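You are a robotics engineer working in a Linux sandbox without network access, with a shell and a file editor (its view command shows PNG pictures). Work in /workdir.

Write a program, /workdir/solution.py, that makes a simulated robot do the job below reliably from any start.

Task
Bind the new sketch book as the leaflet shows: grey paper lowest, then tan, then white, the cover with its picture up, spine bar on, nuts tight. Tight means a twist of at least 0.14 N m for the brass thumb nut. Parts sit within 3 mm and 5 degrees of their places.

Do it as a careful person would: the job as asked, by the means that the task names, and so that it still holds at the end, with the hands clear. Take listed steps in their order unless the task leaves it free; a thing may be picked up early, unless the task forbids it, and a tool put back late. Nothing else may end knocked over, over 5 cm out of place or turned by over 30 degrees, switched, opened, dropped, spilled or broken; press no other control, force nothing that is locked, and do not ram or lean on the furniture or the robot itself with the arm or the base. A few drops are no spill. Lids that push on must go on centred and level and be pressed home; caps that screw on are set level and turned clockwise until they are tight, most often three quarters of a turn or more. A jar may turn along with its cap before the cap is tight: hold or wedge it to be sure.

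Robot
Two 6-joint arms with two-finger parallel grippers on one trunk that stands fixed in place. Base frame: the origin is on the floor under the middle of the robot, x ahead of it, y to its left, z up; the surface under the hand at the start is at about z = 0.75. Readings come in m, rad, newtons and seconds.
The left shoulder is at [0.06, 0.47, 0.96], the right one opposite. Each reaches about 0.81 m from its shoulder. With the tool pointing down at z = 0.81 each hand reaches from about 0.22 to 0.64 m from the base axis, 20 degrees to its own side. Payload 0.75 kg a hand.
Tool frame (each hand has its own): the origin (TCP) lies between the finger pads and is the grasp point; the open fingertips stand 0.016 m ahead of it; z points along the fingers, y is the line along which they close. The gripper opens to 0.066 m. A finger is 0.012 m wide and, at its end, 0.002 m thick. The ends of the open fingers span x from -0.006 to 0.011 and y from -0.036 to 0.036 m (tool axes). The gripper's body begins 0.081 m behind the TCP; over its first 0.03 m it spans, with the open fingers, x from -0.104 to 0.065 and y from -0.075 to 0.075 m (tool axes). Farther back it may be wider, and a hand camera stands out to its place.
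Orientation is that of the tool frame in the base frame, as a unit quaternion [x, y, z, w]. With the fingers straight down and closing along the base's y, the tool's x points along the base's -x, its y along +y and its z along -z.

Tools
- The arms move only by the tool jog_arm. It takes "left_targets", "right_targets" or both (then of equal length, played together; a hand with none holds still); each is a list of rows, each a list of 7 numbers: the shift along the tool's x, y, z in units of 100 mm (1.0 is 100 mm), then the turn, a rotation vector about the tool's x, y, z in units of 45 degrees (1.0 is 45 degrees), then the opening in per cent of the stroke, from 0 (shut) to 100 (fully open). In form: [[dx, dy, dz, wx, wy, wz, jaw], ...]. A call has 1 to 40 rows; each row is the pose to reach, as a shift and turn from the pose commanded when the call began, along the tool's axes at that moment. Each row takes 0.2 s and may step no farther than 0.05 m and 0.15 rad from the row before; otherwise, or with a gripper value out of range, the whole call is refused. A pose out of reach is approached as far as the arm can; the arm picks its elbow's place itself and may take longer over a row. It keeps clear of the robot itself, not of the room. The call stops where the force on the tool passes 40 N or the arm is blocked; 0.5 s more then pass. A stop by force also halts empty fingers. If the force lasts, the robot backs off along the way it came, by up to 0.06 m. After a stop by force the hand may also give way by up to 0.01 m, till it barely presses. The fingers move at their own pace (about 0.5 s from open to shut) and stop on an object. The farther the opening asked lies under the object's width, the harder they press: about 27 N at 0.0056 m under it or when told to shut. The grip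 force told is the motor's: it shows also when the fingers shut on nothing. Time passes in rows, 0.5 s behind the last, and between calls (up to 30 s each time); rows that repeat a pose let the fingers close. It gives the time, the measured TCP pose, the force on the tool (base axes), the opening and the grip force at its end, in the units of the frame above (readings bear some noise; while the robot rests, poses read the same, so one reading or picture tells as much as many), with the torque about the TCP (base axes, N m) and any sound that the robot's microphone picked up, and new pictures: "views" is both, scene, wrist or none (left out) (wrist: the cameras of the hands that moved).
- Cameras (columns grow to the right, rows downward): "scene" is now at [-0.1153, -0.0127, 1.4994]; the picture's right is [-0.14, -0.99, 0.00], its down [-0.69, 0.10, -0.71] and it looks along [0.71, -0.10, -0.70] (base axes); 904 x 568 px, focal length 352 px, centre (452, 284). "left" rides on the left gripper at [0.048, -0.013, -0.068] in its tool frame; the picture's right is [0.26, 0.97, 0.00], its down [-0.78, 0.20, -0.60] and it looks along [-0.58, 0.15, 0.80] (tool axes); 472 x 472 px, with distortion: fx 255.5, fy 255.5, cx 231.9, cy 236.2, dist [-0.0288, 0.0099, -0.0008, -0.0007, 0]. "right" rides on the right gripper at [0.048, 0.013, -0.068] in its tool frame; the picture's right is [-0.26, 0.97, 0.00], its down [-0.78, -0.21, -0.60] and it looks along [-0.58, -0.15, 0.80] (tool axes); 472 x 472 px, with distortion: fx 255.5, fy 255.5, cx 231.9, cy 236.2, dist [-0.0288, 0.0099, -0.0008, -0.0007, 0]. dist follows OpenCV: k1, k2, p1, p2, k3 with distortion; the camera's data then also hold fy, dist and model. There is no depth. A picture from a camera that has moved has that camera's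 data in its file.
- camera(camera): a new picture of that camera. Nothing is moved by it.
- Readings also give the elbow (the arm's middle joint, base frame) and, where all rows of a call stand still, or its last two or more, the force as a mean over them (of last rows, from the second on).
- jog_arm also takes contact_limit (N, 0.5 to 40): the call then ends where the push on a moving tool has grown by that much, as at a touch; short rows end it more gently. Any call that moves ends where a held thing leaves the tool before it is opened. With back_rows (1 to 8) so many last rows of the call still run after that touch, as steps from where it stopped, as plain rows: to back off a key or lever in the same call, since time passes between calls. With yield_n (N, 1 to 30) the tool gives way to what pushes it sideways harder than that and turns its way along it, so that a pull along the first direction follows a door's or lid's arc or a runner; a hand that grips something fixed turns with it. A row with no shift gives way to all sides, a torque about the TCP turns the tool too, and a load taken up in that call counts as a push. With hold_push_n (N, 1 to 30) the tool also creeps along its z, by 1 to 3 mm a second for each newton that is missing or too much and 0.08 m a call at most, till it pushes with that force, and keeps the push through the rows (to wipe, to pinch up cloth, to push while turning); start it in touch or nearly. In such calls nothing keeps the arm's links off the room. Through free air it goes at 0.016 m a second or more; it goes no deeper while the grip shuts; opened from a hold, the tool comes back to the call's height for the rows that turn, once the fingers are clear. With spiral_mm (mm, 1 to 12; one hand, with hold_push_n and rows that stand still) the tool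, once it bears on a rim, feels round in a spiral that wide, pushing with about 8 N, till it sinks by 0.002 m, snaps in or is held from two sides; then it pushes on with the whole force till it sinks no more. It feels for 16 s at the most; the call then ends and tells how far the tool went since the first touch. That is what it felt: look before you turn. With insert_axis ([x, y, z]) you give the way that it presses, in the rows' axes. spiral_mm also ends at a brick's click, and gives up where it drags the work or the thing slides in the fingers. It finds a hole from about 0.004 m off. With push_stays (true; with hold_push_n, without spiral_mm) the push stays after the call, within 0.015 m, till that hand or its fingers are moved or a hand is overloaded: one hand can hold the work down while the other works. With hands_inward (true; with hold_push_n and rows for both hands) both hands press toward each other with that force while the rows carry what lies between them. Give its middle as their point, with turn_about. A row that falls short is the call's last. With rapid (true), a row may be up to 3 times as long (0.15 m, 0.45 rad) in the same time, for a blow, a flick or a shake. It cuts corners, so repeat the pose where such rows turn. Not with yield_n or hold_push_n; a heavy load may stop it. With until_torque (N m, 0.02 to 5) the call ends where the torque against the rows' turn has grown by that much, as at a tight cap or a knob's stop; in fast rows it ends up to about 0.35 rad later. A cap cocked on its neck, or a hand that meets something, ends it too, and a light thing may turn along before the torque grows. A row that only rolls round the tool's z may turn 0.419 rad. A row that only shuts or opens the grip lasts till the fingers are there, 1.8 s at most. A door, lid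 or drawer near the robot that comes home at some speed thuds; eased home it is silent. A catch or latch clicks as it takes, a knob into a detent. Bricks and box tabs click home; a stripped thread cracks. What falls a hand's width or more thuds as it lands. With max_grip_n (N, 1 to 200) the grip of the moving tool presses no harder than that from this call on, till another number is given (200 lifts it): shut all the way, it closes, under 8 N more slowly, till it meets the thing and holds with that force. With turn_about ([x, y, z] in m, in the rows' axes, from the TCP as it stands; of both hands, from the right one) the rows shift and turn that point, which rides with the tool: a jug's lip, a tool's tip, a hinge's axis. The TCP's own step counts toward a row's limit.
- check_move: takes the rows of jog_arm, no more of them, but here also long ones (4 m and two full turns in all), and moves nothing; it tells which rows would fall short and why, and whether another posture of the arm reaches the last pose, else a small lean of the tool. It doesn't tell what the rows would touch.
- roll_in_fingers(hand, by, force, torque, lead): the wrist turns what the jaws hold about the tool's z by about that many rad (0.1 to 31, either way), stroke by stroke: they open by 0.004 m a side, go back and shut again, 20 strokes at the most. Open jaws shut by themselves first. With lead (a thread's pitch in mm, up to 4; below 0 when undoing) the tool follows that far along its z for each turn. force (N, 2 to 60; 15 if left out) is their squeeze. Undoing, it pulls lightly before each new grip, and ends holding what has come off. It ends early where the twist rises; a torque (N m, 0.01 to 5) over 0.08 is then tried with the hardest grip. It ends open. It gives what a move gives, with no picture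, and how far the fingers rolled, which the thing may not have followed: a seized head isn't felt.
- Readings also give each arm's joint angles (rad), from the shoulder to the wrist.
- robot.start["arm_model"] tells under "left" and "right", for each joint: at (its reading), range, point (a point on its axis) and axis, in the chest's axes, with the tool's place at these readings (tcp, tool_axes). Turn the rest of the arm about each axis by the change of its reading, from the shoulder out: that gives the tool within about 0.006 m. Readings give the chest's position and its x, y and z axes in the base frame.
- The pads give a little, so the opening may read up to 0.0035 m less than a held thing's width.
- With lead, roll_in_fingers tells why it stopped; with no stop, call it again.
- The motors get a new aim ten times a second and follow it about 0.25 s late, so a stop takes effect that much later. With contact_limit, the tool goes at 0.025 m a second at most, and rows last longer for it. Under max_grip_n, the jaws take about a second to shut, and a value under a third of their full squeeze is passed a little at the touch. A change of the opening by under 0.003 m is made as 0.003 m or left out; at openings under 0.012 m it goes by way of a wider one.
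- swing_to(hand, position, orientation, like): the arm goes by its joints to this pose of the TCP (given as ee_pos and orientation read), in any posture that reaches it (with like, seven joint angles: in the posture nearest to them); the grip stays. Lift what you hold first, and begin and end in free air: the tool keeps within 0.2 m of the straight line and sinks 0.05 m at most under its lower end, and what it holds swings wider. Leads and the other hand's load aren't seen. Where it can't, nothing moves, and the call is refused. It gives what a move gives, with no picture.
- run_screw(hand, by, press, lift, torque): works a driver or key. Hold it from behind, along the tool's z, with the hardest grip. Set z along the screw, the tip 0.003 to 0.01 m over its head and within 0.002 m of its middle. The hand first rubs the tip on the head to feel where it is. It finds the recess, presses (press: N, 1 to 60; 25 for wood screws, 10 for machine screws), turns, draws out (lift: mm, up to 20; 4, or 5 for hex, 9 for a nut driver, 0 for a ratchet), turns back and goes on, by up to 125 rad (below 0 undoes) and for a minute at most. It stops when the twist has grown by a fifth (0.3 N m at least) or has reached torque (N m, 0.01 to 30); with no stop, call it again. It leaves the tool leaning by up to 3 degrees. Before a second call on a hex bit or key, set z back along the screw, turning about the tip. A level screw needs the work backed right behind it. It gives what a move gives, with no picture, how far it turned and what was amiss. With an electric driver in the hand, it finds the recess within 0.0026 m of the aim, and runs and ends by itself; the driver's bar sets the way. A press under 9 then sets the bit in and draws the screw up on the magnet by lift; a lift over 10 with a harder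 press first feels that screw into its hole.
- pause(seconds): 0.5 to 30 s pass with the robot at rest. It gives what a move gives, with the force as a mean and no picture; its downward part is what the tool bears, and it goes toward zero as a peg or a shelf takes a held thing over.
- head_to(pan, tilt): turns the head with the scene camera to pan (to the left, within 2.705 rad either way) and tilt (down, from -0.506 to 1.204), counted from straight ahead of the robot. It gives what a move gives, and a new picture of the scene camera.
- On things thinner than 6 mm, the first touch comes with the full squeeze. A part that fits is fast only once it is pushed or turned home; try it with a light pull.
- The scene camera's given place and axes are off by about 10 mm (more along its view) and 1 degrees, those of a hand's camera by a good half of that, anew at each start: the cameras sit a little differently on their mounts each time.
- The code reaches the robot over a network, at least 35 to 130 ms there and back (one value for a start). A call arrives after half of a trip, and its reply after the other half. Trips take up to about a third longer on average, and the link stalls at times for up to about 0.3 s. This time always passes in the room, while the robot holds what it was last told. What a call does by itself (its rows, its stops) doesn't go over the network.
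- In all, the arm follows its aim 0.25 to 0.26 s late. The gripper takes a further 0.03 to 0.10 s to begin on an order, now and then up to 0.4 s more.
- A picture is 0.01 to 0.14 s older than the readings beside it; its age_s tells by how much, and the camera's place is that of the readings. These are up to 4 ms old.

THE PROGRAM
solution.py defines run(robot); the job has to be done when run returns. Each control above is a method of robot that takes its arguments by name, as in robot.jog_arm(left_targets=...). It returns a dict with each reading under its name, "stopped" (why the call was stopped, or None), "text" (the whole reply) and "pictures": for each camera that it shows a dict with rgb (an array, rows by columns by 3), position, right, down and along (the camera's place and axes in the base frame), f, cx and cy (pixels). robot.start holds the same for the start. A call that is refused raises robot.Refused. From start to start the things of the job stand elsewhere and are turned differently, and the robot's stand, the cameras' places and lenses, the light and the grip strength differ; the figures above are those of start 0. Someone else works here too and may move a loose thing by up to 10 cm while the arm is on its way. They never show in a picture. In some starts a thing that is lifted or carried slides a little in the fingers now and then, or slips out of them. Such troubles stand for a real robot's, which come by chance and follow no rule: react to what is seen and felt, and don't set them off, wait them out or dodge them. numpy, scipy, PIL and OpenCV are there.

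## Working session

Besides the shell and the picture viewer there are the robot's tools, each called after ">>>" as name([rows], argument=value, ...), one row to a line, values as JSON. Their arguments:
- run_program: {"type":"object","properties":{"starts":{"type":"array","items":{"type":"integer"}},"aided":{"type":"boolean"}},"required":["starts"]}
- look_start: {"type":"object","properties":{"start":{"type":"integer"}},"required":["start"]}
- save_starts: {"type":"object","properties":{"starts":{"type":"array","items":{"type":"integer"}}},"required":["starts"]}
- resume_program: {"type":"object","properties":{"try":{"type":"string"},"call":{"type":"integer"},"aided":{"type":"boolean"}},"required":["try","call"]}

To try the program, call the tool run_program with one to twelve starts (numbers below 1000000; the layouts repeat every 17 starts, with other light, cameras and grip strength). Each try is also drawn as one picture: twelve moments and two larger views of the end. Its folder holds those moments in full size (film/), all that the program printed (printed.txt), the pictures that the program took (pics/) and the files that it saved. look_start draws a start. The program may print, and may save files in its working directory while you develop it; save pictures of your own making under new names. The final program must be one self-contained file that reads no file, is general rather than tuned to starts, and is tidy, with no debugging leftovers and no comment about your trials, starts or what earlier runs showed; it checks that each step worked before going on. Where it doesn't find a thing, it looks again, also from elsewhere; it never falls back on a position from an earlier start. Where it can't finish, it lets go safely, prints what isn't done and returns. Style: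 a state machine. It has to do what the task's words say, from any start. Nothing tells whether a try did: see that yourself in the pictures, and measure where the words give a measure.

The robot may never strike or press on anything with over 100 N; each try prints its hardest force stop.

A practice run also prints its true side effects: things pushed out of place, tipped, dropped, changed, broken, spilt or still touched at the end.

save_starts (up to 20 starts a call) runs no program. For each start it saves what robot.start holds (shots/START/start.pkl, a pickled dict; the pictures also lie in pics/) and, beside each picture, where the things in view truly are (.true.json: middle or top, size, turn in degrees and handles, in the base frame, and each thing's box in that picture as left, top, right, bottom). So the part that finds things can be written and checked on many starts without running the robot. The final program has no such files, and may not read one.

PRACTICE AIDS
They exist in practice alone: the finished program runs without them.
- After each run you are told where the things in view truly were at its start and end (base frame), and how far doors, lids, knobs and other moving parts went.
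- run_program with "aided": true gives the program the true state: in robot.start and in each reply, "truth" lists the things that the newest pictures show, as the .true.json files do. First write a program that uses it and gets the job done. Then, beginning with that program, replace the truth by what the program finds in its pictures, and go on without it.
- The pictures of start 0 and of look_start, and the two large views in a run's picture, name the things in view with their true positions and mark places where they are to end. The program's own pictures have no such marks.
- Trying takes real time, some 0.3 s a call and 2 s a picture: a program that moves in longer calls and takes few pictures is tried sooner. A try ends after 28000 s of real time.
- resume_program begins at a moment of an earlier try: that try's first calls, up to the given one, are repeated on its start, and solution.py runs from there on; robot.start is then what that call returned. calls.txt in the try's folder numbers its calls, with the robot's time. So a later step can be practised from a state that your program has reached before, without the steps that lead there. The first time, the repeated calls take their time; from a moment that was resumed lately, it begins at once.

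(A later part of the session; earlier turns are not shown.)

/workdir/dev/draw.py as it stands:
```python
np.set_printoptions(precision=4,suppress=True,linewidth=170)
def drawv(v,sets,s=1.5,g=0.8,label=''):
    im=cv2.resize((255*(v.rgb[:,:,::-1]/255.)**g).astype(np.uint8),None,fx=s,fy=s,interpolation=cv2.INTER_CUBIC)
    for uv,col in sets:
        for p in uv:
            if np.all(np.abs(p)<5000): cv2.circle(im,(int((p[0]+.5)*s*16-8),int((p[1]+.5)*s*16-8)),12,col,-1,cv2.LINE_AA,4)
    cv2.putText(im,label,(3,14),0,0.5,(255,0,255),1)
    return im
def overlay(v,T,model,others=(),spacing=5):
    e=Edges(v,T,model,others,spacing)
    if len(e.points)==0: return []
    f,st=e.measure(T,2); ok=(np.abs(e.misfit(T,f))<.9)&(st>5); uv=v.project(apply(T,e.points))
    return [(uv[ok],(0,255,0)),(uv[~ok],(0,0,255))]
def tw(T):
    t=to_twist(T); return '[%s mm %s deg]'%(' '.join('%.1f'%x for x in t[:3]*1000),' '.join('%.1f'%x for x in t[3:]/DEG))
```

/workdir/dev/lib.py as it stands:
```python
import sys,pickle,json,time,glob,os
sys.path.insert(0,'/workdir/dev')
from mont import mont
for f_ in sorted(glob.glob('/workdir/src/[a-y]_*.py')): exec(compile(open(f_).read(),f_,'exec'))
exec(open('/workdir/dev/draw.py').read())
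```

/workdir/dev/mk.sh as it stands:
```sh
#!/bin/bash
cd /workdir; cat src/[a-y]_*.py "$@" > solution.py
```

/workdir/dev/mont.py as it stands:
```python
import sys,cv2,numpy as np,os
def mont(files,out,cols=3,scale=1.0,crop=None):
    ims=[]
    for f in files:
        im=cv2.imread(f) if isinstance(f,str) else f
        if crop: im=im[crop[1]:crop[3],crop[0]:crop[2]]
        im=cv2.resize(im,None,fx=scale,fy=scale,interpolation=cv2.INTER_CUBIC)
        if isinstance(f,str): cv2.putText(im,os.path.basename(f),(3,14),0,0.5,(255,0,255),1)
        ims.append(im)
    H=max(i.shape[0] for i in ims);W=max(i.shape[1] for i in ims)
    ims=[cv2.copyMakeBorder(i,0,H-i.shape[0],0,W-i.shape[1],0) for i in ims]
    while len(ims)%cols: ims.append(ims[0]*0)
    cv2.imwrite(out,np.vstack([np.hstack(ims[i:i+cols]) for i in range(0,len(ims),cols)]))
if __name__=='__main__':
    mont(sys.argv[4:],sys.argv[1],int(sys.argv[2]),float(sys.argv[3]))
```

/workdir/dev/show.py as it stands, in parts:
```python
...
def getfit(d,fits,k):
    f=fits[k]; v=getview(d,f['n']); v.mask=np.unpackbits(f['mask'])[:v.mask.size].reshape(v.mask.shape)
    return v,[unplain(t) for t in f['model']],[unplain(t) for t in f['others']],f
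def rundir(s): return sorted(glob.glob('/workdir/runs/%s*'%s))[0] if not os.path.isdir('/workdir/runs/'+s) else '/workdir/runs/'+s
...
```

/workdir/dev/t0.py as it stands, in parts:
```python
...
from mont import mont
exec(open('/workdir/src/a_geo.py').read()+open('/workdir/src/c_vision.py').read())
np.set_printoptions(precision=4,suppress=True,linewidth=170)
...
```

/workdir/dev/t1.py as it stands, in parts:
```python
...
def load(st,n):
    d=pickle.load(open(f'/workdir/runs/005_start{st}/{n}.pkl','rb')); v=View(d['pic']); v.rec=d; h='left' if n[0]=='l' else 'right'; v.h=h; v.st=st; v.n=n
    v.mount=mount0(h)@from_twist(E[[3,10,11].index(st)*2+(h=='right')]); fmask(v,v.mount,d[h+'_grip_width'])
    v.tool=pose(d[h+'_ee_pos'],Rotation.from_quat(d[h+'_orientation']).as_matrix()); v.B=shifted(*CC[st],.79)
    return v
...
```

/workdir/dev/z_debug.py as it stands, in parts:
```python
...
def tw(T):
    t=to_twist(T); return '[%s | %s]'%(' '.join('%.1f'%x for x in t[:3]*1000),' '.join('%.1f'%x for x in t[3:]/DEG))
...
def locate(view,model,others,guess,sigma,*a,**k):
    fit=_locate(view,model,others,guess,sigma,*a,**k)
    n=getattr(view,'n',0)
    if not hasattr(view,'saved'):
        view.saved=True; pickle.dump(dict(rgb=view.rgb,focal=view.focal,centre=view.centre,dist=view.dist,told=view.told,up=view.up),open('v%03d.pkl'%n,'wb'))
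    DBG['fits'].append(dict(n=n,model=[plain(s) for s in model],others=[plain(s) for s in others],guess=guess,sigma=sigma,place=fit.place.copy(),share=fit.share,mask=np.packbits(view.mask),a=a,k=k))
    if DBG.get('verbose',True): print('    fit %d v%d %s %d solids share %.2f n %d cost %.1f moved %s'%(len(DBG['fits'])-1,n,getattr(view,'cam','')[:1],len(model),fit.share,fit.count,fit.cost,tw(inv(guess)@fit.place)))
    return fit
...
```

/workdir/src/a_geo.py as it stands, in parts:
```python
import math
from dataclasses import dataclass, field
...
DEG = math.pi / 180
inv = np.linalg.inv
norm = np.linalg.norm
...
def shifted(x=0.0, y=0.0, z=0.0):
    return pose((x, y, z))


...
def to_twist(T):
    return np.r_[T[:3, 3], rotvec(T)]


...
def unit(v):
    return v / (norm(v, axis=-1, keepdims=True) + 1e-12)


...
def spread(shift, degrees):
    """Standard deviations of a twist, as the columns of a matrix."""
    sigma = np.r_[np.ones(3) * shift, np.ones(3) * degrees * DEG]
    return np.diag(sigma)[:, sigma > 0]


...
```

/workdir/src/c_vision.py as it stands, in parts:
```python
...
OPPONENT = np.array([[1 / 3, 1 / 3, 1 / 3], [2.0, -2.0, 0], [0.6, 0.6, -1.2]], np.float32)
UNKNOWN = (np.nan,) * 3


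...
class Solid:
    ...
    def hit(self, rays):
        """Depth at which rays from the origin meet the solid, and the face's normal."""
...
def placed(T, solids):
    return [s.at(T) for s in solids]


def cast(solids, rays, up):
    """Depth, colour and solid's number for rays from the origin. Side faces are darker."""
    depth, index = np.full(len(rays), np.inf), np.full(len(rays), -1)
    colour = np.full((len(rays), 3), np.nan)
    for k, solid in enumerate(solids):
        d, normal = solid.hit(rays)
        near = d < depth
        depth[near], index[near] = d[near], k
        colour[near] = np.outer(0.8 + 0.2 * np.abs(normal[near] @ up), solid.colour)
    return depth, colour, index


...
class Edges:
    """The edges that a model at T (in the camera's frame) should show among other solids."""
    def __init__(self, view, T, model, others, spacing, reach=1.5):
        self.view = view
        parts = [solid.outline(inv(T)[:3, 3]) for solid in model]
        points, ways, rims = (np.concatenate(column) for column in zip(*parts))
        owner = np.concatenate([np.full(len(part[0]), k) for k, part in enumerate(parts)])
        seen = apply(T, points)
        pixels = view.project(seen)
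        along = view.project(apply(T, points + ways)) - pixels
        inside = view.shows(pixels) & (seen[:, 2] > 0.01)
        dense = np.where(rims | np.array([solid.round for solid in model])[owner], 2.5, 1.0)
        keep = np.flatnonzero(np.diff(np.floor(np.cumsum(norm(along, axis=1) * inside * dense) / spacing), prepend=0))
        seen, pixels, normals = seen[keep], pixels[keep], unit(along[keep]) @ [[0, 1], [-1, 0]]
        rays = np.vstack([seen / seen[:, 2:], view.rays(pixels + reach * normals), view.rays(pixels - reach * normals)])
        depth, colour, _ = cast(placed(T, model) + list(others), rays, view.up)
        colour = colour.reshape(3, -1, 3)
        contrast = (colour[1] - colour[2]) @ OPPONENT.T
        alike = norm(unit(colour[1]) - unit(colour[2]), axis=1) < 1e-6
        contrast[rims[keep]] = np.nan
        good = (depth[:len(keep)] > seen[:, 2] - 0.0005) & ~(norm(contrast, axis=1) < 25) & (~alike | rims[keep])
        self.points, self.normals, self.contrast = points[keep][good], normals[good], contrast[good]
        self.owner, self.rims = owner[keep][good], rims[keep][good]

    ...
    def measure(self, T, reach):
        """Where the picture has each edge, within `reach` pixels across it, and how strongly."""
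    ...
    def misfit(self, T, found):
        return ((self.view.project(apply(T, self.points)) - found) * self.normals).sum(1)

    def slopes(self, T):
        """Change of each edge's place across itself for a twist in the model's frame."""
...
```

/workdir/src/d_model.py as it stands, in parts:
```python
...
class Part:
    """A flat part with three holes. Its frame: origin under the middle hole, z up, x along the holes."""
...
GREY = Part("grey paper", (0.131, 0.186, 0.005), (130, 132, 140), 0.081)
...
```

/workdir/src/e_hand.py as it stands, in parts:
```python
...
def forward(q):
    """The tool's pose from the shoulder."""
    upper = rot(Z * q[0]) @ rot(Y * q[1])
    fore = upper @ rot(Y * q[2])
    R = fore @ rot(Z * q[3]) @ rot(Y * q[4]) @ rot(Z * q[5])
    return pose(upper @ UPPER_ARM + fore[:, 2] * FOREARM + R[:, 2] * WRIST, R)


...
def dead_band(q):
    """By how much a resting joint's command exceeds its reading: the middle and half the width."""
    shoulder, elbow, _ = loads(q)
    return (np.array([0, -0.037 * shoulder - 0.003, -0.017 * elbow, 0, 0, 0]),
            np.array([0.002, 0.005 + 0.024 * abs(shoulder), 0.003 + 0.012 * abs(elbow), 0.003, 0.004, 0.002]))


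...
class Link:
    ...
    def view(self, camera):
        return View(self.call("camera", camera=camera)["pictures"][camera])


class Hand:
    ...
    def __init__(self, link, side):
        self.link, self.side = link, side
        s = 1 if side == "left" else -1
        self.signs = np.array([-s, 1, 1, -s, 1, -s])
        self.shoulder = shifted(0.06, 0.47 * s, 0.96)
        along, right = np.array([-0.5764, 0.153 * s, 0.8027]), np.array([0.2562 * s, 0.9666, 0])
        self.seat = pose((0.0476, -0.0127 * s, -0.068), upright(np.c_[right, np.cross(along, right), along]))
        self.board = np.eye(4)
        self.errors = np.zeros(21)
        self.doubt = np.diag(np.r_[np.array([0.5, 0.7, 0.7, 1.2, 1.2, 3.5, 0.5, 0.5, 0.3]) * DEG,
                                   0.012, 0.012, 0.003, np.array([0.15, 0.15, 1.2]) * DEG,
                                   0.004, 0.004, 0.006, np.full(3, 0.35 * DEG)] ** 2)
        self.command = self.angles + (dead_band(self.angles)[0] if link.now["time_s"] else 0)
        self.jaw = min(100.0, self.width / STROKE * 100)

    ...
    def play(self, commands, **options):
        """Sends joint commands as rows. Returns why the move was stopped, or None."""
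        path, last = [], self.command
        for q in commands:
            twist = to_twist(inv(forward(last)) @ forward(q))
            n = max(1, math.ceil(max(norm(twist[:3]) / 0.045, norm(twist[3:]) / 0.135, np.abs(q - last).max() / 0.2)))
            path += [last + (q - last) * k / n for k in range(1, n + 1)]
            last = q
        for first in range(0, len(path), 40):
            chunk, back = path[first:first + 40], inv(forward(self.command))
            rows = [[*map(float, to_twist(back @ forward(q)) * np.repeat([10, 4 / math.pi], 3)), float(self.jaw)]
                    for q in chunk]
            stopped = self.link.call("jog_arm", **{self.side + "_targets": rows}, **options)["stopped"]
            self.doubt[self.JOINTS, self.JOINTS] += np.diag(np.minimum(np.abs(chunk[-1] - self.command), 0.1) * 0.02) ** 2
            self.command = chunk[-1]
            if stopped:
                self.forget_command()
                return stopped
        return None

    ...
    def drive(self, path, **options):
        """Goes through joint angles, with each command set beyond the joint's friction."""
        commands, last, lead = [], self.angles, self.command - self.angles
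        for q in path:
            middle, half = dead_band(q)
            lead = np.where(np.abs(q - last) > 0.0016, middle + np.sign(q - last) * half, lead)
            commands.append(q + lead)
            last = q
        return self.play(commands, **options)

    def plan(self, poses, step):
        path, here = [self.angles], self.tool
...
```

```bash
cd /workdir; python3 - <<'E'
import re
s=open('src/e_hand.py').read()
old=s[s.index("        path, last = [], self.command\n"):s.index("        for first in range(0, len(path), 40):")]
new='''        path = [self.command]
        for q in commands:
            for n in itertools.count(1):
                leg = np.linspace(path[-1], q, n + 1)
                steps = np.array([to_twist(inv(forward(a)) @ forward(b)) for a, b in zip(leg, leg[1:])])
                if max(norm(steps[:, :3], axis=1).max() / 0.045, norm(steps[:, 3:], axis=1).max() / 0.135,
                       np.abs(leg[1] - leg[0]).max() / 0.2) <= 1:
                    break
            path += list(leg[1:])
'''
s=s.replace(old,new).replace("for first in range(0, len(path), 40):","for first in range(1, len(path), 40):")
open('src/e_hand.py','w').write(s)
E
sed -i 's/^import math/import itertools\nimport math/' src/a_geo.py; head -22 runs/006_start3/printed.txt; cat > dev/mv.py <<'E'
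exec(open('/workdir/dev/lib.py').read())
for m in pickle.load(open(glob.glob('/workdir/runs/%s*'%sys.argv[1])[0]+'/moves.pkl','rb')):
    if len(sys.argv)>2 and m['side'][0]!=sys.argv[2]: continue
    mid,half=dead_band(m['q']); print(m['side'][0],'%.0f'%m['t'],(m['q']/DEG).round().astype(int),'dq',((m['q']-m['q0'])*1e3).round().astype(int),'c-q-mid',((m['c']-m['q']-mid)*1e3).round().astype(int),'half',(half*1e3).round().astype(int)[1:3])
E
python3 dev/mv.py 006
```

```text
    fit 0 v1 s 8 solids share 0.64 n 248 cost 3.8 moved [-2.3 50.7 -2.6 | -1.8 -0.3 0.4]
[4 9s] board [469.3 73.2 762.0 | 0.0 0.0 0.4]
    fit 1 v2 l 2 solids share 0.00 n 0 cost 0.0 moved [0.0 0.0 0.0 | -0.0 -0.0 -0.0]
[5 9s] left seat False [0. 0. 0. 0. 0. 0.]
    fit 2 v3 r 2 solids share 0.00 n 0 cost 0.0 moved [0.0 0.0 0.0 | 0.0 -0.0 0.0]
[6 9s] right seat False [0. 0. 0. 0. 0. 0.]
    fit 3 v4 r 11 solids share 0.63 n 198 cost 2.5 moved [-9.2 -27.0 -4.1 | -3.0 -0.5 3.6]
[8 14s] right place True [-3.6 17.4 -10.7 | -2.8 -0.2 4.1] [ 0.   0.  -0.3  1.2 -1.2  3.9  0.  -0.  -0. ] [ -4.6 -11.9   0.5]
    fit 4 v5 r 11 solids share 0.70 n 225 cost 3.4 moved [3.7 -9.6 1.5 | -0.1 -0.0 -0.0]
[10 17s] right place True [3.8 8.9 -12.4 | -0.1 -1.1 0.2] [ 0.2 -0.1 -0.2  1.3 -1.   3.9  0.  -0.  -0. ] [  3.6 -13.3   0.1]
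    fit 5 v6 r 11 solids share 0.82 n 119 cost 2.2 moved [-2.6 1.7 -0.5 | -0.0 -0.1 0.4]
[12 20s] right place True [0.2 0.2 -8.1 | -1.2 -0.8 0.0] [-0.   0.1 -0.2  1.3 -1.2  4.   0.1 -0.  -0.1] [  4.1 -11.9  -0.6]
    fit 6 v6 r 1 solids share 0.44 n 22 cost 0.1 moved [0.4 -0.0 0.3 | -0.0 -0.0 -0.1]
[12 20s] white paper [0.4 -0.0 0.3 | -0.0 -0.0 -0.1]
    fit 7 v6 r 1 solids share 0.69 n 63 cost 0.3 moved [-0.2 0.0 0.5 | -0.0 0.1 -0.0]
[12 20s] grey paper [-0.2 0.0 0.5 | -0.0 0.1 -0.0]
    fit 8 v6 r 1 solids share 0.68 n 57 cost 1.2 moved [-0.5 0.2 -0.6 | -1.2 0.2 0.0]
[12 20s] front cover [-0.5 0.2 -0.6 | -1.2 0.2 0.0]
    fit 9 v6 r 1 solids share 0.65 n 52 cost 0.3 moved [-0.0 0.4 0.1 | -0.2 0.2 0.1]
[12 20s] tan paper [-0.0 0.4 0.1 | -0.2 0.2 0.1]
    fit 10 v7 l 11 solids share 0.77 n 312 cost 1.5 moved [-4.6 -23.0 7.8 | -0.9 0.7 -0.7]
[14 23s] left place True [2.2 16.9 -7.5 | -0.1 -1.3 -0.8] [ 0.1  0.1  0.2  1.1 -0.3 -0.6  0.   0.  -0. ] [  3.9 -13.1   1. ]
l 3 [ 23 -15 106  -1  89  24] dq [1291 -427  435  -19  -19 1296] c-q-mid [ -8  23 -18  19  -2 -13] half [11  7]
r 8 [-24 -15 106   1  89 -24] dq [-1344  -642   596    23    31 -1342] c-q-mid [ 17  20 -18 -21   2  15] half [11  7]
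r 14 [ 62  19  68 -13  85  61] dq [1497  583 -669 -250  -57 1487] c-q-mid [ 0 41 -8 -3  3  8] half [18  7]
r 17 [55 21 64 -2 86  1] dq [ -108    38   -68   192     7 -1047] c-q-mid [-2 36  0  5  2 -5] half [18  7]
r 20 [43  3 89 -1 88 38] dq [-218 -312  433   20   47  646] c-q-mid [-3  0 16 -2  4  7] half [15  7]
l 23 [-39  16  78   0  85 -39] dq [-1087   544  -489    18   -64 -1100] c-q-mid [-2 38  0  6 -5  1] half [17  7]
l 26 [-37  28  71  -1  79   3] dq [  21  212 -112  -23 -103  730] c-q-mid [-2 37 -4  4 -5  4] half [19  7]
l 29 [-33  32  72 -15  67  62] dq [  72   64   18 -231 -220 1028] c-q-mid [  0  35   4   1 -13   5] half [20  7]
l 30 [-33  32  72 -15  66  62] dq [ 0  4  3  2 -7  2] c-q-mid [-1 31 14  5 -6  3] half [20  7]
```

```bash
cd /workdir; python3 - <<'E'
s=open('src/c_vision.py').read()
s=s.replace('''    """Depth, colour and solid's number for rays from the origin. Side faces are darker."""
    depth, index = np.full(len(rays), np.inf), np.full(len(rays), -1)
    colour = np.full((len(rays), 3), np.nan)
    for k, solid in enumerate(solids):
        d, normal = solid.hit(rays)
        near = d < depth
        depth[near], index[near] = d[near], k
        colour[near] = np.outer(0.8 + 0.2 * np.abs(normal[near] @ up), solid.colour)
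    return depth, colour, index
''','''    """Depth, colour and light for rays from the origin. Side faces get less light."""
    depth, light = np.full(len(rays), np.inf), np.ones(len(rays))
    colour = np.full((len(rays), 3), np.nan)
    for solid in solids:
        d, normal = solid.hit(rays)
        near = d < depth
        depth[near], colour[near], light[near] = d[near], solid.colour, 0.8 + 0.2 * np.abs(normal[near] @ up)
    return depth, colour, light
''')
s=s.replace('''        depth, colour, _ = cast(placed(T, model) + list(others), rays, view.up)
        colour = colour.reshape(3, -1, 3)
        contrast = (colour[1] - colour[2]) @ OPPONENT.T
        alike = norm(unit(colour[1]) - unit(colour[2]), axis=1) < 1e-6
''','''        depth, colour, light = cast(placed(T, model) + list(others), rays, view.up)
        colour, light = colour.reshape(3, -1, 3), light.reshape(3, -1, 1)
        contrast = (colour[1] * light[1] - colour[2] * light[2]) @ OPPONENT.T
        alike = (colour[1] == colour[2]).all(1)
''').replace("UNKNOWN = (np.nan,) * 3\n","")
open('src/c_vision.py','w').write(s)
s=open('src/e_hand.py').read()
s=s.replace('''        return self.play(commands, **options)

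    def plan''','''        stopped = self.play(commands, **options)
        # A long move shows how far the command, as it is reckoned here, has drifted from the robot's.
        drift = self.angles + lead - self.command
        self.command = self.command + drift * np.where(np.abs(drift) > 0.1, 1, 0.7 * (travel > 0.04))
        return stopped

    def plan''').replace('''        commands, last, lead = [], self.angles, self.command - self.angles
''','''        commands, last, lead = [], self.angles, self.command - self.angles
        travel = np.ptp([last, *path], axis=0)
''').replace('''(dead_band(self.angles)[0] if link.now["time_s"] else 0)''','dead_band(self.angles)[0]').replace("0.012, 0.012, 0.003, np","0.015, 0.015, 0.003, np")
open('src/e_hand.py','w').write(s)
E
dev/mk.sh dev/z_debug.py dev/x1.py
```

```text
(no output)
```

>>> run_program(starts=[3])

```text
start 3: the program ran to its end; ended at 64 s after 55 calls; force stops 0; side effects: sb grey is still touched; picture: runs/007_start3/film.png
truly, at the start (base frame, m): back cover with posts middle [0.475, 0.055, 0.804], turned -90.0 degrees; grey paper block middle [0.465, -0.195, 0.86], turned 164.0 degrees; tan paper block middle [0.465, -0.285, 0.86], turned 144.0 degrees; white paper block middle [0.465, -0.15, 0.86], turned 151.0 degrees; front cover with daisies middle [0.465, -0.238, 0.863], turned 90.0 degrees; spine bar middle [0.465, 0.23, 0.776], turned -90.0 degrees; brass thumb nut middle [0.35, 0.334, 0.769], turned -21.0 degrees; brass thumb nut middle [0.342, 0.218, 0.769], turned -161.0 degrees; brass thumb nut middle [0.311, 0.311, 0.769], turned -99.0 degrees; binding drawing board middle [0.565, 0.02, 0.773], turned -90.0 degrees; leaflet middle [0.722, 0.02,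 0.895], turned -90.0 degrees
truly, at the end (base frame, m): back cover with posts middle [0.475, 0.054, 0.804], turned -90.0 degrees; grey paper block middle [0.476, 0.057, 0.832], turned -90.0 degrees; tan paper block middle [0.465, -0.285, 0.86], turned -171.0 degrees; white paper block middle [0.465, -0.15, 0.86], turned -171.0 degrees; front cover with daisies middle [0.465, -0.238, 0.863], turned 90.0 degrees; spine bar middle [0.465, 0.23, 0.776], turned -90.0 degrees; brass thumb nut middle [0.35, 0.334, 0.769], turned -21.0 degrees; brass thumb nut middle [0.342, 0.218, 0.769], turned -161.0 degrees; brass thumb nut middle [0.311, 0.311, 0.769], turned -99.0 degrees; binding drawing board middle [0.565, 0.02, 0.773], turned -90.0 degrees; leaflet middle [0.722, 0.02, 0.895], turned -90.0 degrees
[ 1.0214 -0.1396  1.7704  2.0031 -1.0177 -1.8019]
    fit 15 v12 r 1 solids share 0.96 n 64 cost 0.8 moved [0.2 0.1 1.7 | 0.3 -0.2 0.3]
[36 53s] way 0.0043 [ 1.089  0.337  1.925  1.192 -0.74  -0.017] [ 1.0909  0.3327  1.929   1.1862 -0.7466 -0.0086]
    fit 16 v14 l 1 solids share 0.76 n 101 cost 10.2 moved [-17.3 4.0 -3.2 | -0.5 1.0 6.7]
[37 53s] plate [-18.1 2.3 105.4 | -41.0 3.2 6.4] vs arm [-17.3 4.0 -3.2 | -0.5 1.0 6.7]
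[38 56s] goal [0.0 50.0 85.0 | -15.0 0.0 0.0] arm miss [0.9 -2.7 -0.5 | -0.1 -0.1 0.2]
    fit 17 v15 l 1 solids share 0.79 n 126 cost 1.2 moved [0.5 -2.7 0.1 | 0.4 -0.7 -0.1]
[39 56s] plate [1.4 44.7 86.0 | -14.7 -0.8 0.2] vs arm [0.5 -2.7 0.1 | 0.4 -0.7 -0.1]
[40 57s] goal [0.0 81.0 72.0 | -9.0 0.0 0.0] arm miss [1.8 1.5 -1.9 | -0.4 -0.2 -0.1]
    fit 18 v16 l 1 solids share 0.70 n 161 cost 0.5 moved [1.0 1.5 1.0 | -0.2 0.1 -0.2]
[41 57s] plate [2.8 83.9 70.6 | -9.6 -0.1 -0.3] vs arm [1.0 1.5 1.0 | -0.2 0.1 -0.2]
[42 58s] goal [0.0 81.0 66.0 | -9.0 0.0 0.0] arm miss [0.3 2.3 3.9 | 0.5 -0.0 -0.1]
    fit 19 v17 l 1 solids share 0.69 n 160 cost 0.2 moved [-0.3 -0.2 -1.1 | -0.2 0.0 0.0]
[43 58s] plate [0.0 83.5 68.4 | -8.6 -0.0 -0.0] vs arm [-0.3 -0.2 -1.1 | -0.2 0.0 0.0]
[44 60s] goal [0.0 81.0 64.0 | -9.0 0.0 0.0] arm miss [1.8 0.1 1.8 | 0.2 0.0 -0.2]
    fit 20 v18 l 1 solids share 0.68 n 155 cost 0.7 moved [-0.9 0.9 2.0 | 0.1 -0.1 0.2]
[45 60s] plate [0.9 82.6 67.6 | -8.7 -0.1 -0.0] vs arm [-0.9 0.9 2.0 | 0.1 -0.1 0.2]
[46 61s] goal [0.0 81.0 64.0 | -9.0 0.0 0.0] arm miss [0.8 1.0 3.1 | 0.2 -0.1 -0.0]
    fit 21 v19 l 1 solids share 0.67 n 153 cost 0.2 moved [-0.1 -0.1 -1.1 | 0.0 0.2 0.0]
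[47 61s] plate [0.7 82.2 65.8 | -8.8 0.1 -0.0] vs arm [-0.1 -0.1 -1.1 | 0.0 0.2 0.0]
[48 62s] goal [0.0 81.0 60.0 | -9.0 0.0 0.0] arm miss [-0.3 -0.0 0.2 | 0.2 0.1 0.1]
    fit 22 v20 l 1 solids share 0.67 n 148 cost 0.0 moved [0.5 -0.3 -0.0 | 0.0 0.0 -0.1]
[49 62s] plate [0.2 80.7 60.2 | -8.8 0.1 -0.0] vs arm [0.5 -0.3 -0.0 | 0.0 0.0 -0.1]
[50 63s] goal [0.0 81.0 56.0 | -9.0 0.0 0.0] arm miss [0.7 -0.1 2.8 | 0.4 0.1 -0.1]
    fit 23 v21 l 1 solids share 0.68 n 149 cost 0.2 moved [-0.4 0.0 -1.1 | 0.1 0.2 0.0]
[51 63s] plate [0.3 81.2 57.7 | -8.5 0.3 -0.1] vs arm [-0.4 0.0 -1.1 | 0.1 0.2 0.0]
[52 64s] goal [0.0 81.0 52.0 | -9.0 0.0 0.0] arm miss [-0.1 -0.3 1.1 | 0.0 -0.2 -0.1]
    fit 24 v22 l 1 solids share 0.70 n 147 cost 0.2 moved [0.7 -0.6 0.6 | 0.0 -0.4 -0.0]
[53 64s] plate [0.6 80.5 53.8 | -8.9 -0.6 -0.1] vs arm [0.7 -0.6 0.6 | 0.0 -0.4 -0.0]
```

```bash
cd /workdir; head -36 runs/007_start3/printed.txt; python3 dev/show.py 007 4 1 1 2 13 14 15 16 17 18 21 22 23 24
```

```text
    fit 0 v1 s 8 solids share 0.68 n 116 cost 1.5 moved [2.4 52.4 -9.0 | 0.1 0.3 0.8]
[4 9s] board [480.9 51.8 762.0 | 0.0 0.0 0.8]
    fit 1 v2 l 2 solids share 1.00 n 118 cost 1.9 moved [4.0 -0.6 -5.9 | 0.0 0.3 0.4]
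[5 9s] left seat True [-0.0006 -0.0005  0.0071 -0.0036  0.0029 -0.0064]
    fit 2 v3 r 2 solids share 1.00 n 118 cost 2.7 moved [10.3 1.3 -3.4 | 0.3 -0.0 0.0]
[6 9s] right seat True [0.0012 0.0063 0.0089 0.001  0.0032 0.0021]
    fit 3 v4 r 11 solids share 0.75 n 187 cost 1.8 moved [-12.2 -6.1 -6.3 | -2.8 -0.3 3.4]
[8 14s] right place True [-4.3 -2.8 2.3 | -1.4 0.6 3.7] [-0.1 -0.  -0.2  1.2 -1.2  3.9 -0.  -0.  -0. ] [-5.4  5.   0.9]
    fit 4 v5 r 11 solids share 0.72 n 207 cost 0.8 moved [1.1 -0.6 -0.3 | -0.1 0.1 -0.0]
[10 17s] right place True [0.1 0.5 1.3 | -0.1 0.0 0.2] [-0.  -0.1 -0.2  1.2 -1.1  4.1 -0.  -0.  -0. ] [-4.9  5.2  1.3]
    fit 5 v6 r 11 solids share 0.85 n 166 cost 0.3 moved [-1.6 0.9 -0.0 | 0.1 0.0 0.1]
[12 19s] right place True [-1.9 2.4 -0.8 | 0.1 -0.3 -0.1] [-0.  -0.  -0.2  1.2 -1.2  4.4  0.  -0.  -0. ] [-4.4  5.2  0.9]
    fit 6 v6 r 1 solids share 0.46 n 23 cost 0.0 moved [0.0 0.0 -0.2 | -0.1 -0.0 -0.0]
[12 19s] white paper [0.0 0.0 -0.2 | -0.1 -0.0 -0.0]
    fit 7 v6 r 1 solids share 0.67 n 67 cost 0.2 moved [0.4 -0.0 0.4 | 0.0 0.1 -0.0]
[12 19s] grey paper [0.4 -0.0 0.4 | 0.0 0.1 -0.0]
    fit 8 v6 r 1 solids share 0.67 n 57 cost 1.7 moved [-1.0 0.1 -0.9 | -1.3 0.3 0.1]
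[12 19s] front cover [-1.0 0.1 -0.9 | -1.3 0.3 0.1]
    fit 9 v6 r 1 solids share 0.69 n 52 cost 0.3 moved [-0.1 0.3 -0.0 | -0.1 0.3 0.1]
[12 19s] tan paper [-0.1 0.3 -0.0 | -0.1 0.3 0.1]
    fit 10 v7 l 11 solids share 0.77 n 349 cost 0.6 moved [-9.2 -0.2 1.7 | -1.0 0.4 -0.7]
[14 23s] left place True [-3.8 -4.5 -0.2 | -1.3 -0.2 -0.6] [-0.   0.   0.   0.9  0.3 -0.7  0.   0.  -0. ] [-5.   7.6 -0.3]
    fit 11 v8 l 11 solids share 0.68 n 272 cost 1.0 moved [-0.8 -0.8 -0.2 | 0.1 0.0 0.0]
[16 26s] left place True [1.0 5.3 1.3 | -0.1 0.0 -0.2] [ 0.2  0.1 -0.2  0.9  0.3  0.4  0.  -0.  -0. ] [-5.8  7.1 -0. ]
    fit 12 v9 l 11 solids share 0.76 n 252 cost 4.1 moved [2.8 1.8 -0.4 | 0.3 -0.5 -0.0]
[19 29s] left place True [-1.2 -0.1 0.2 | 0.4 -0.5 -0.0] [-0.   0.3 -0.3  0.5  0.3 -0.4  0.1 -0.   0.1] [-4.6  5.4 -1.1]
[20 36s] swing [ 1.143 -0.075  2.135  1.787 -0.986 -1.325] [ 1.1469 -0.1033  2.1359  1.7901 -0.9927 -1.3271]
    fit 13 v10 r 1 solids share 1.00 n 82 cost 1.4 moved [0.4 0.7 2.1 | 0.3 -0.1 0.1]
[25 40s] close [0.4 0.7 2.1 | 0.3 -0.1 0.1]
[29 44s] at grasp [-0.0 -0.4 1.1 | 0.1 0.0 -0.2]
[30 45s] width 0.0043 33.0
    fit 14 v11 r 1 solids share 1.00 n 66 cost 1.0 moved [0.2 0.1 1.9 | 0.3 -0.2 -0.1]
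[33 49s] lifted 0.0043 [ 1.025 -0.108  1.785  1.998 -1.014 -1.796] [ 1.0214 -0.1396  1.7704  2.0031 -1.0177 -1.8019]
    fit 15 v12 r 1 solids share 0.96 n 64 cost 0.8 moved [0.2 0.1 1.7 | 0.3 -0.2 0.3]
[36 53s] way 0.0043 [ 1.089  0.337  1.925  1.192 -0.74  -0.017] [ 1.0909  0.3327  1.929   1.1862 -0.7466 -0.0086]
    fit 16 v14 l 1 solids share 0.76 n 101 cost 10.2 moved [-17.3 4.0 -3.2 | -0.5 1.0 6.7]
```

View /workdir/v/a.png

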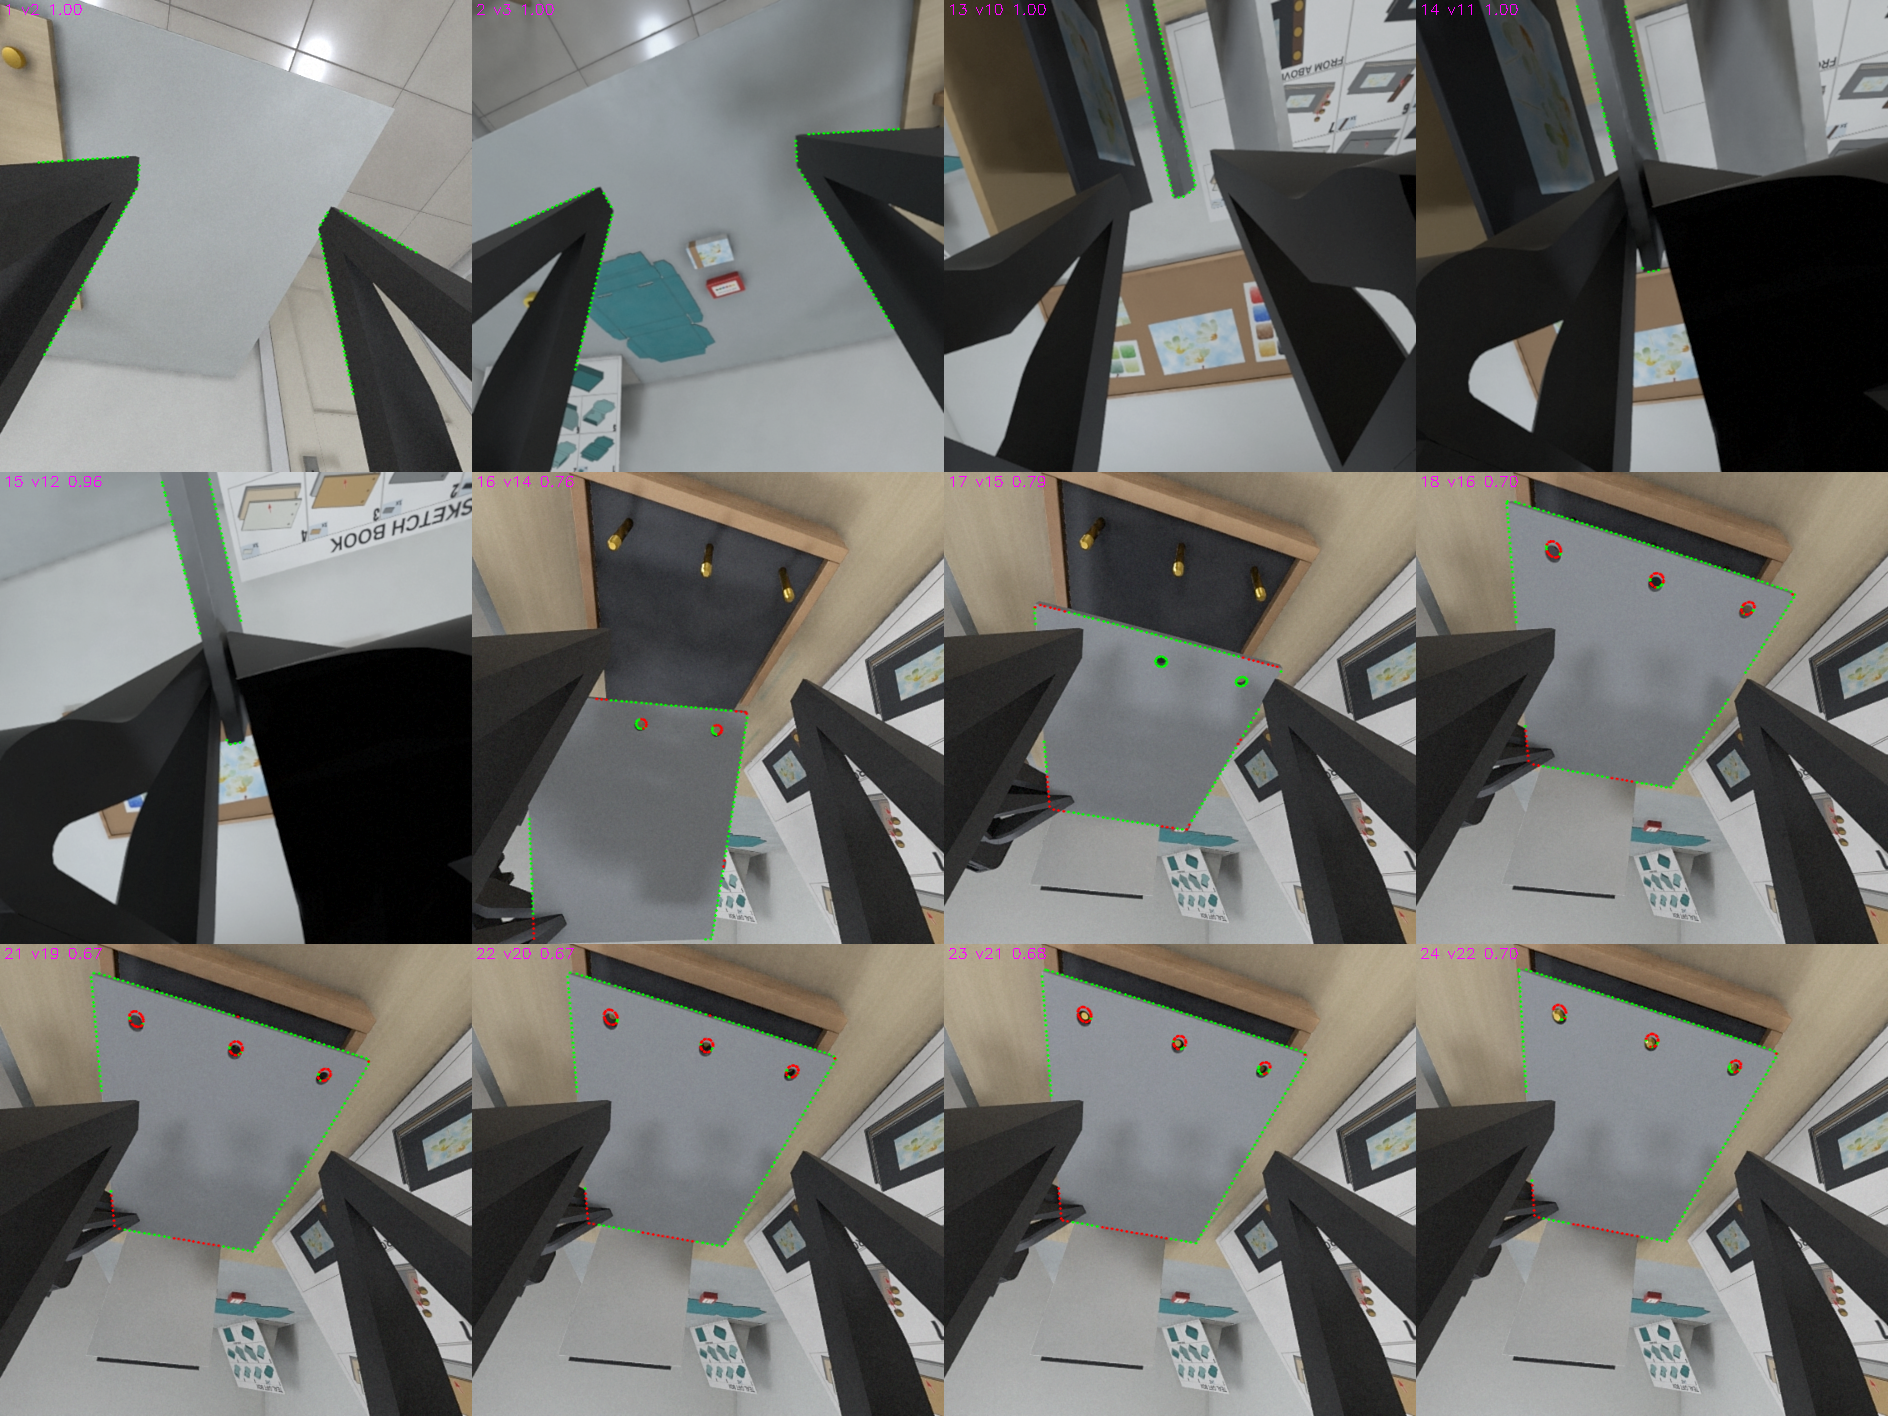

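View /workdir/runs/007_start3/film.png

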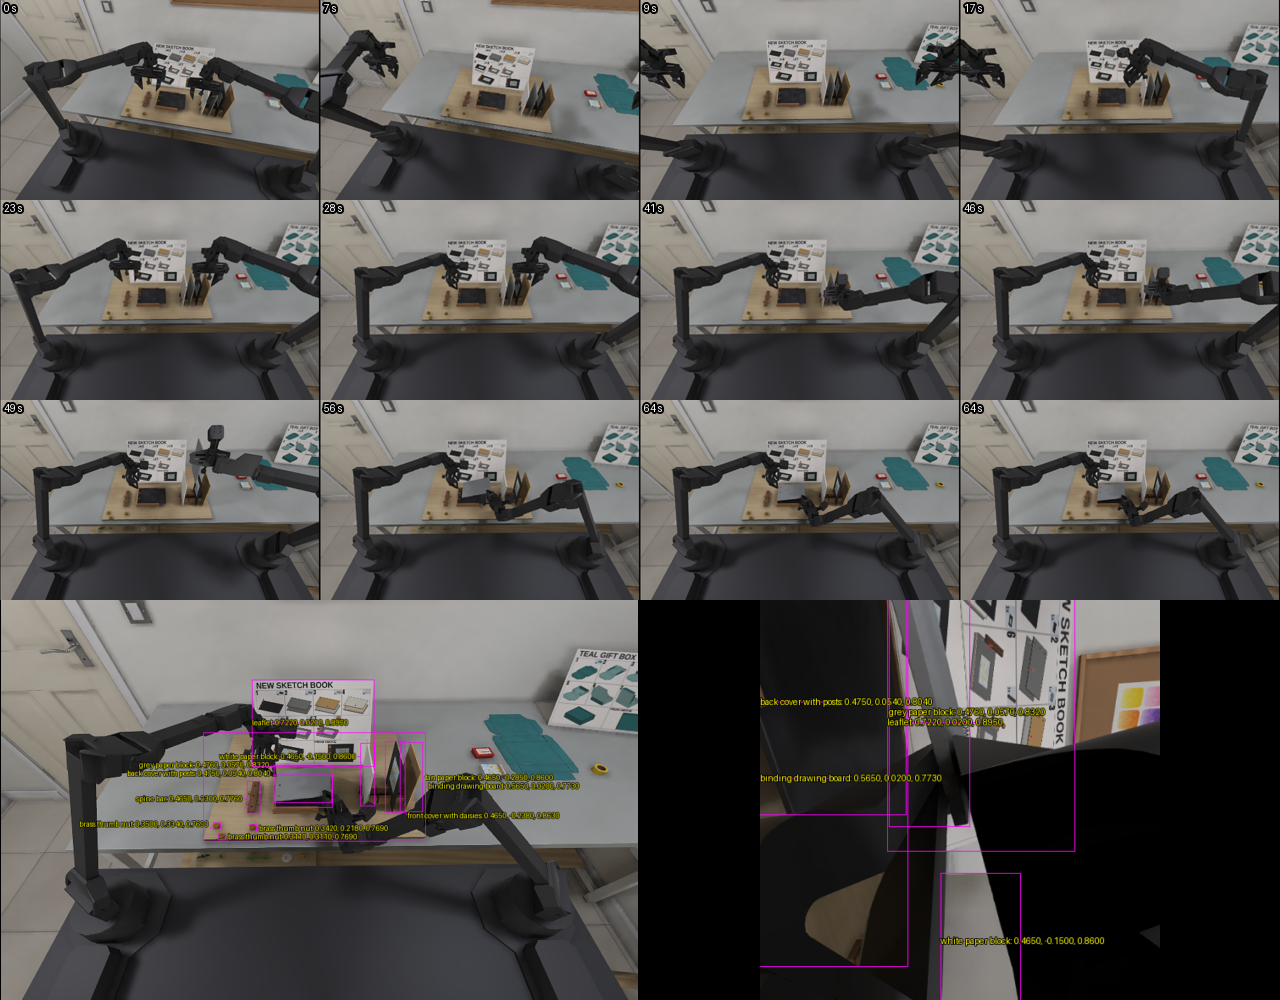

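```bash
cd /workdir; cat > dev/t5.py <<'E'
__name__='x'
exec(open('/workdir/dev/show.py').read())
d=rundir('007'); fits=pickle.load(open(d+'/fits.pkl','rb')); ims=[]
for k in(17,18,19,21,22,23,24):
    v,m,o,f=getfit(d,fits,k); out=[]
    for hy in(.078,.0785,.079,.0795,.08):
        p=Part('',GREY.size,GREY.colour,hy); g=f['place']@shifted(0,hy-.081,0)
        fit=locate(v,[p.solid],o,g,spread(.002,1),0); out.append('%.2f'%fit.share)
        if hy==.079: best=fit,p
    fit,p=best; e=Edges(v,fit.place,[p.solid],o,3); fo,st=e.measure(fit.place,2); r=e.misfit(fit.place,fo); S=e.slopes(fit.place)[:,:3]
    q=e.rims&(st>6); u=e.points[q].copy(); kk=np.rint(u[:,0]/.047); u[:,0]-=kk*.047; u[:,2]=0; u=unit(u)
    A=np.c_[S[q][:,:2],(S[q]*u).sum(1),S[q][:,0]*kk]; print(k,out,-np.linalg.lstsq(A,r[q],rcond=None)[0]*1000,tw(inv(f['place'])@fit.place))
    if k in(18,22,23,24): ims.append(drawv(v,overlay(v,fit.place,[p.solid],o,8),3)[30:520,240:1140])
mont(ims,'/workdir/v/a.png',2)
E
python3 dev/t5.py; python3 dev/mv.py 007 r
```

```text
17 ['0.61', '0.84', '0.90', '0.87', '0.80'] [-0.1065  0.1439  0.2406  0.1098] [0.0 -0.2 -0.3 mm -0.4 0.1 -0.0 deg]
18 ['0.73', '0.82', '0.91', '0.85', '0.75'] [-0.0911  0.0807  0.2424  0.0828] [-0.1 -2.0 -0.0 mm -0.0 -0.1 0.0 deg]
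19 ['0.73', '0.81', '0.89', '0.83', '0.73'] [-0.0834  0.0483  0.2076  0.0947] [-0.1 -2.0 -0.0 mm -0.0 -0.2 0.0 deg]
21 ['0.73', '0.81', '0.89', '0.83', '0.73'] [-0.0733  0.0768  0.2097  0.0998] [-0.1 -2.0 -0.0 mm -0.0 -0.1 0.0 deg]
22 ['0.71', '0.81', '0.89', '0.83', '0.72'] [-0.0842  0.0547  0.2033  0.0916] [-0.1 -2.0 -0.0 mm -0.0 -0.1 0.0 deg]
23 ['0.74', '0.83', '0.84', '0.82', '0.73'] [-0.1116 -0.0546  0.0916  0.16  ] [-0.2 -2.0 -0.0 mm 0.0 -0.3 0.1 deg]
24 ['0.77', '0.86', '0.88', '0.82', '0.76'] [-0.0562  0.0493  0.0884 -0.0467] [0.1 -2.0 0.0 mm 0.0 0.2 -0.0 deg]
r 8 [-23 -15 106   0  89 -23] dq [-1319  -640   599    -3    31 -1318] c-q-mid [ -8  18 -21   5   2  -9] half [11  7]
r 14 [ 58  17  73 -13  83  58] dq [1422  549 -587 -217  -92 1412] c-q-mid [  5  21 -15  -4   0  10] half [18  7]
r 17 [54 23 63 -2 86  0] dq [  -77   103  -167   192    45 -1019] c-q-mid [-1 15 -6  2  6 -5] half [19  7]
r 19 [43  4 88 -1 89 38] dq [-194 -322  441    4   53  672] c-q-mid [ -8 -22  18   7   2   0] half [15  7]
r 36 [ 65  -4 122 102 -56 -76] dq [  398  -136   582  1808 -2538 -1993] c-q-mid [  8 -10   4   3 -13  -2] half [13  6]
r 37 [ 65   6 129  91 -54 -57] dq [ -10  176  111 -194   42  337] c-q-mid [ 1 20  6 -8  5 10] half [14  6]
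r 38 [ 65   6 129  91 -54 -56] dq [ 3 11  2 -1  0  9] c-q-mid [ 2  9  4 -7  5  1] half [14  6]
r 39 [ 65   6 129  91 -54 -56] dq [ 0  0 -2 -2  3 -4] c-q-mid [  2 -19  -6  -5   3   4] half [14  6]
r 40 [ 65   6 129  91 -54 -56] dq [ 0  0 -2 -5  0 14] c-q-mid [  2 -19  -4   0  -6  -9] half [14  6]
r 41 [ 59  12 126  85 -50 -53] dq [-111   89  -45 -108   75   51] c-q-mid [ -5  19 -16  -6   6  -7] half [15  6]
r 42 [ 58  12 126  84 -50 -53] dq [ -6   7  -5 -11   0  -4] c-q-mid [  1  13 -11   5   6  -7] half [15  6]
r 43 [ 58  12 125  85 -50 -53] dq [  0   0  -5  12   2 -10] c-q-mid [  5 -18  -6  -1   4   3] half [15  6]
r 44 [ 58  12 125  84 -50 -53] dq [ 0  0 -2 -5  0  2] c-q-mid [  5 -18  -4  -2   3   5] half [15  6]
r 45 [ 58  12 125  84 -49 -53] dq [ 2 -2  0 -2  2  3] c-q-mid [  3 -16  -4   0   1   2] half [15  6]
r 46 [ 59   7 123  91 -49 -63] dq [   4  -91  -35  116    0 -173] c-q-mid [  0 -21  -9   2   2  -5] half [15  6]
r 49 [  59   -6  102  114  -58 -103] dq [   0 -223 -367  411 -152 -696] c-q-mid [ -4 -17 -14  10  -3 -15] half [14  7]
r 53 [ 62  19 110  68 -42  -1] dq [  64  445  140 -806  274 1779] c-q-mid [  2  19  14 -12 -13  23] half [17  6]
r 56 [ 65  39 108  52 -63  45] dq [  40  342  -37 -290 -368  809] c-q-mid [  9  25 -17  10  -6  -4] half [19  5]
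r 57 [ 67  47  99  54 -65  49] dq [  35  147 -167   33  -21   65] c-q-mid [ 4 12  6  3 -6 12] half [20  6]
r 58 [ 67  48  99  53 -65  51] dq [  2  10   5 -10 -12  35] c-q-mid [ 1 18 16 -8 -5  2] half [20  5]
r 60 [ 67  48  99  53 -65  51] dq [-4  4  2 -3 -2  3] c-q-mid [ 0 20 11 -5 -5  3] half [20  5]
r 61 [ 67  48  99  53 -65  51] dq [0 1 0 0 0 0] c-q-mid [ 0 21 11 -6 -7  4] half [20  5]
r 62 [ 67  49  99  52 -66  52] dq [ 0 12  2 -6 -7 13] c-q-mid [ 0 20  9 -1 -4 -4] half [20  5]
r 63 [ 67  49  99  52 -66  52] dq [ 0  7 -6  0 -2  3] c-q-mid [ 1 23 -4 -5 -5 -7] half [20  5]
r 64 [ 67  50  98  52 -67  52] dq [  2  14  -5  -3 -12  -2] c-q-mid [-1 20 -5 -6  0 -6] half [20  5]
```

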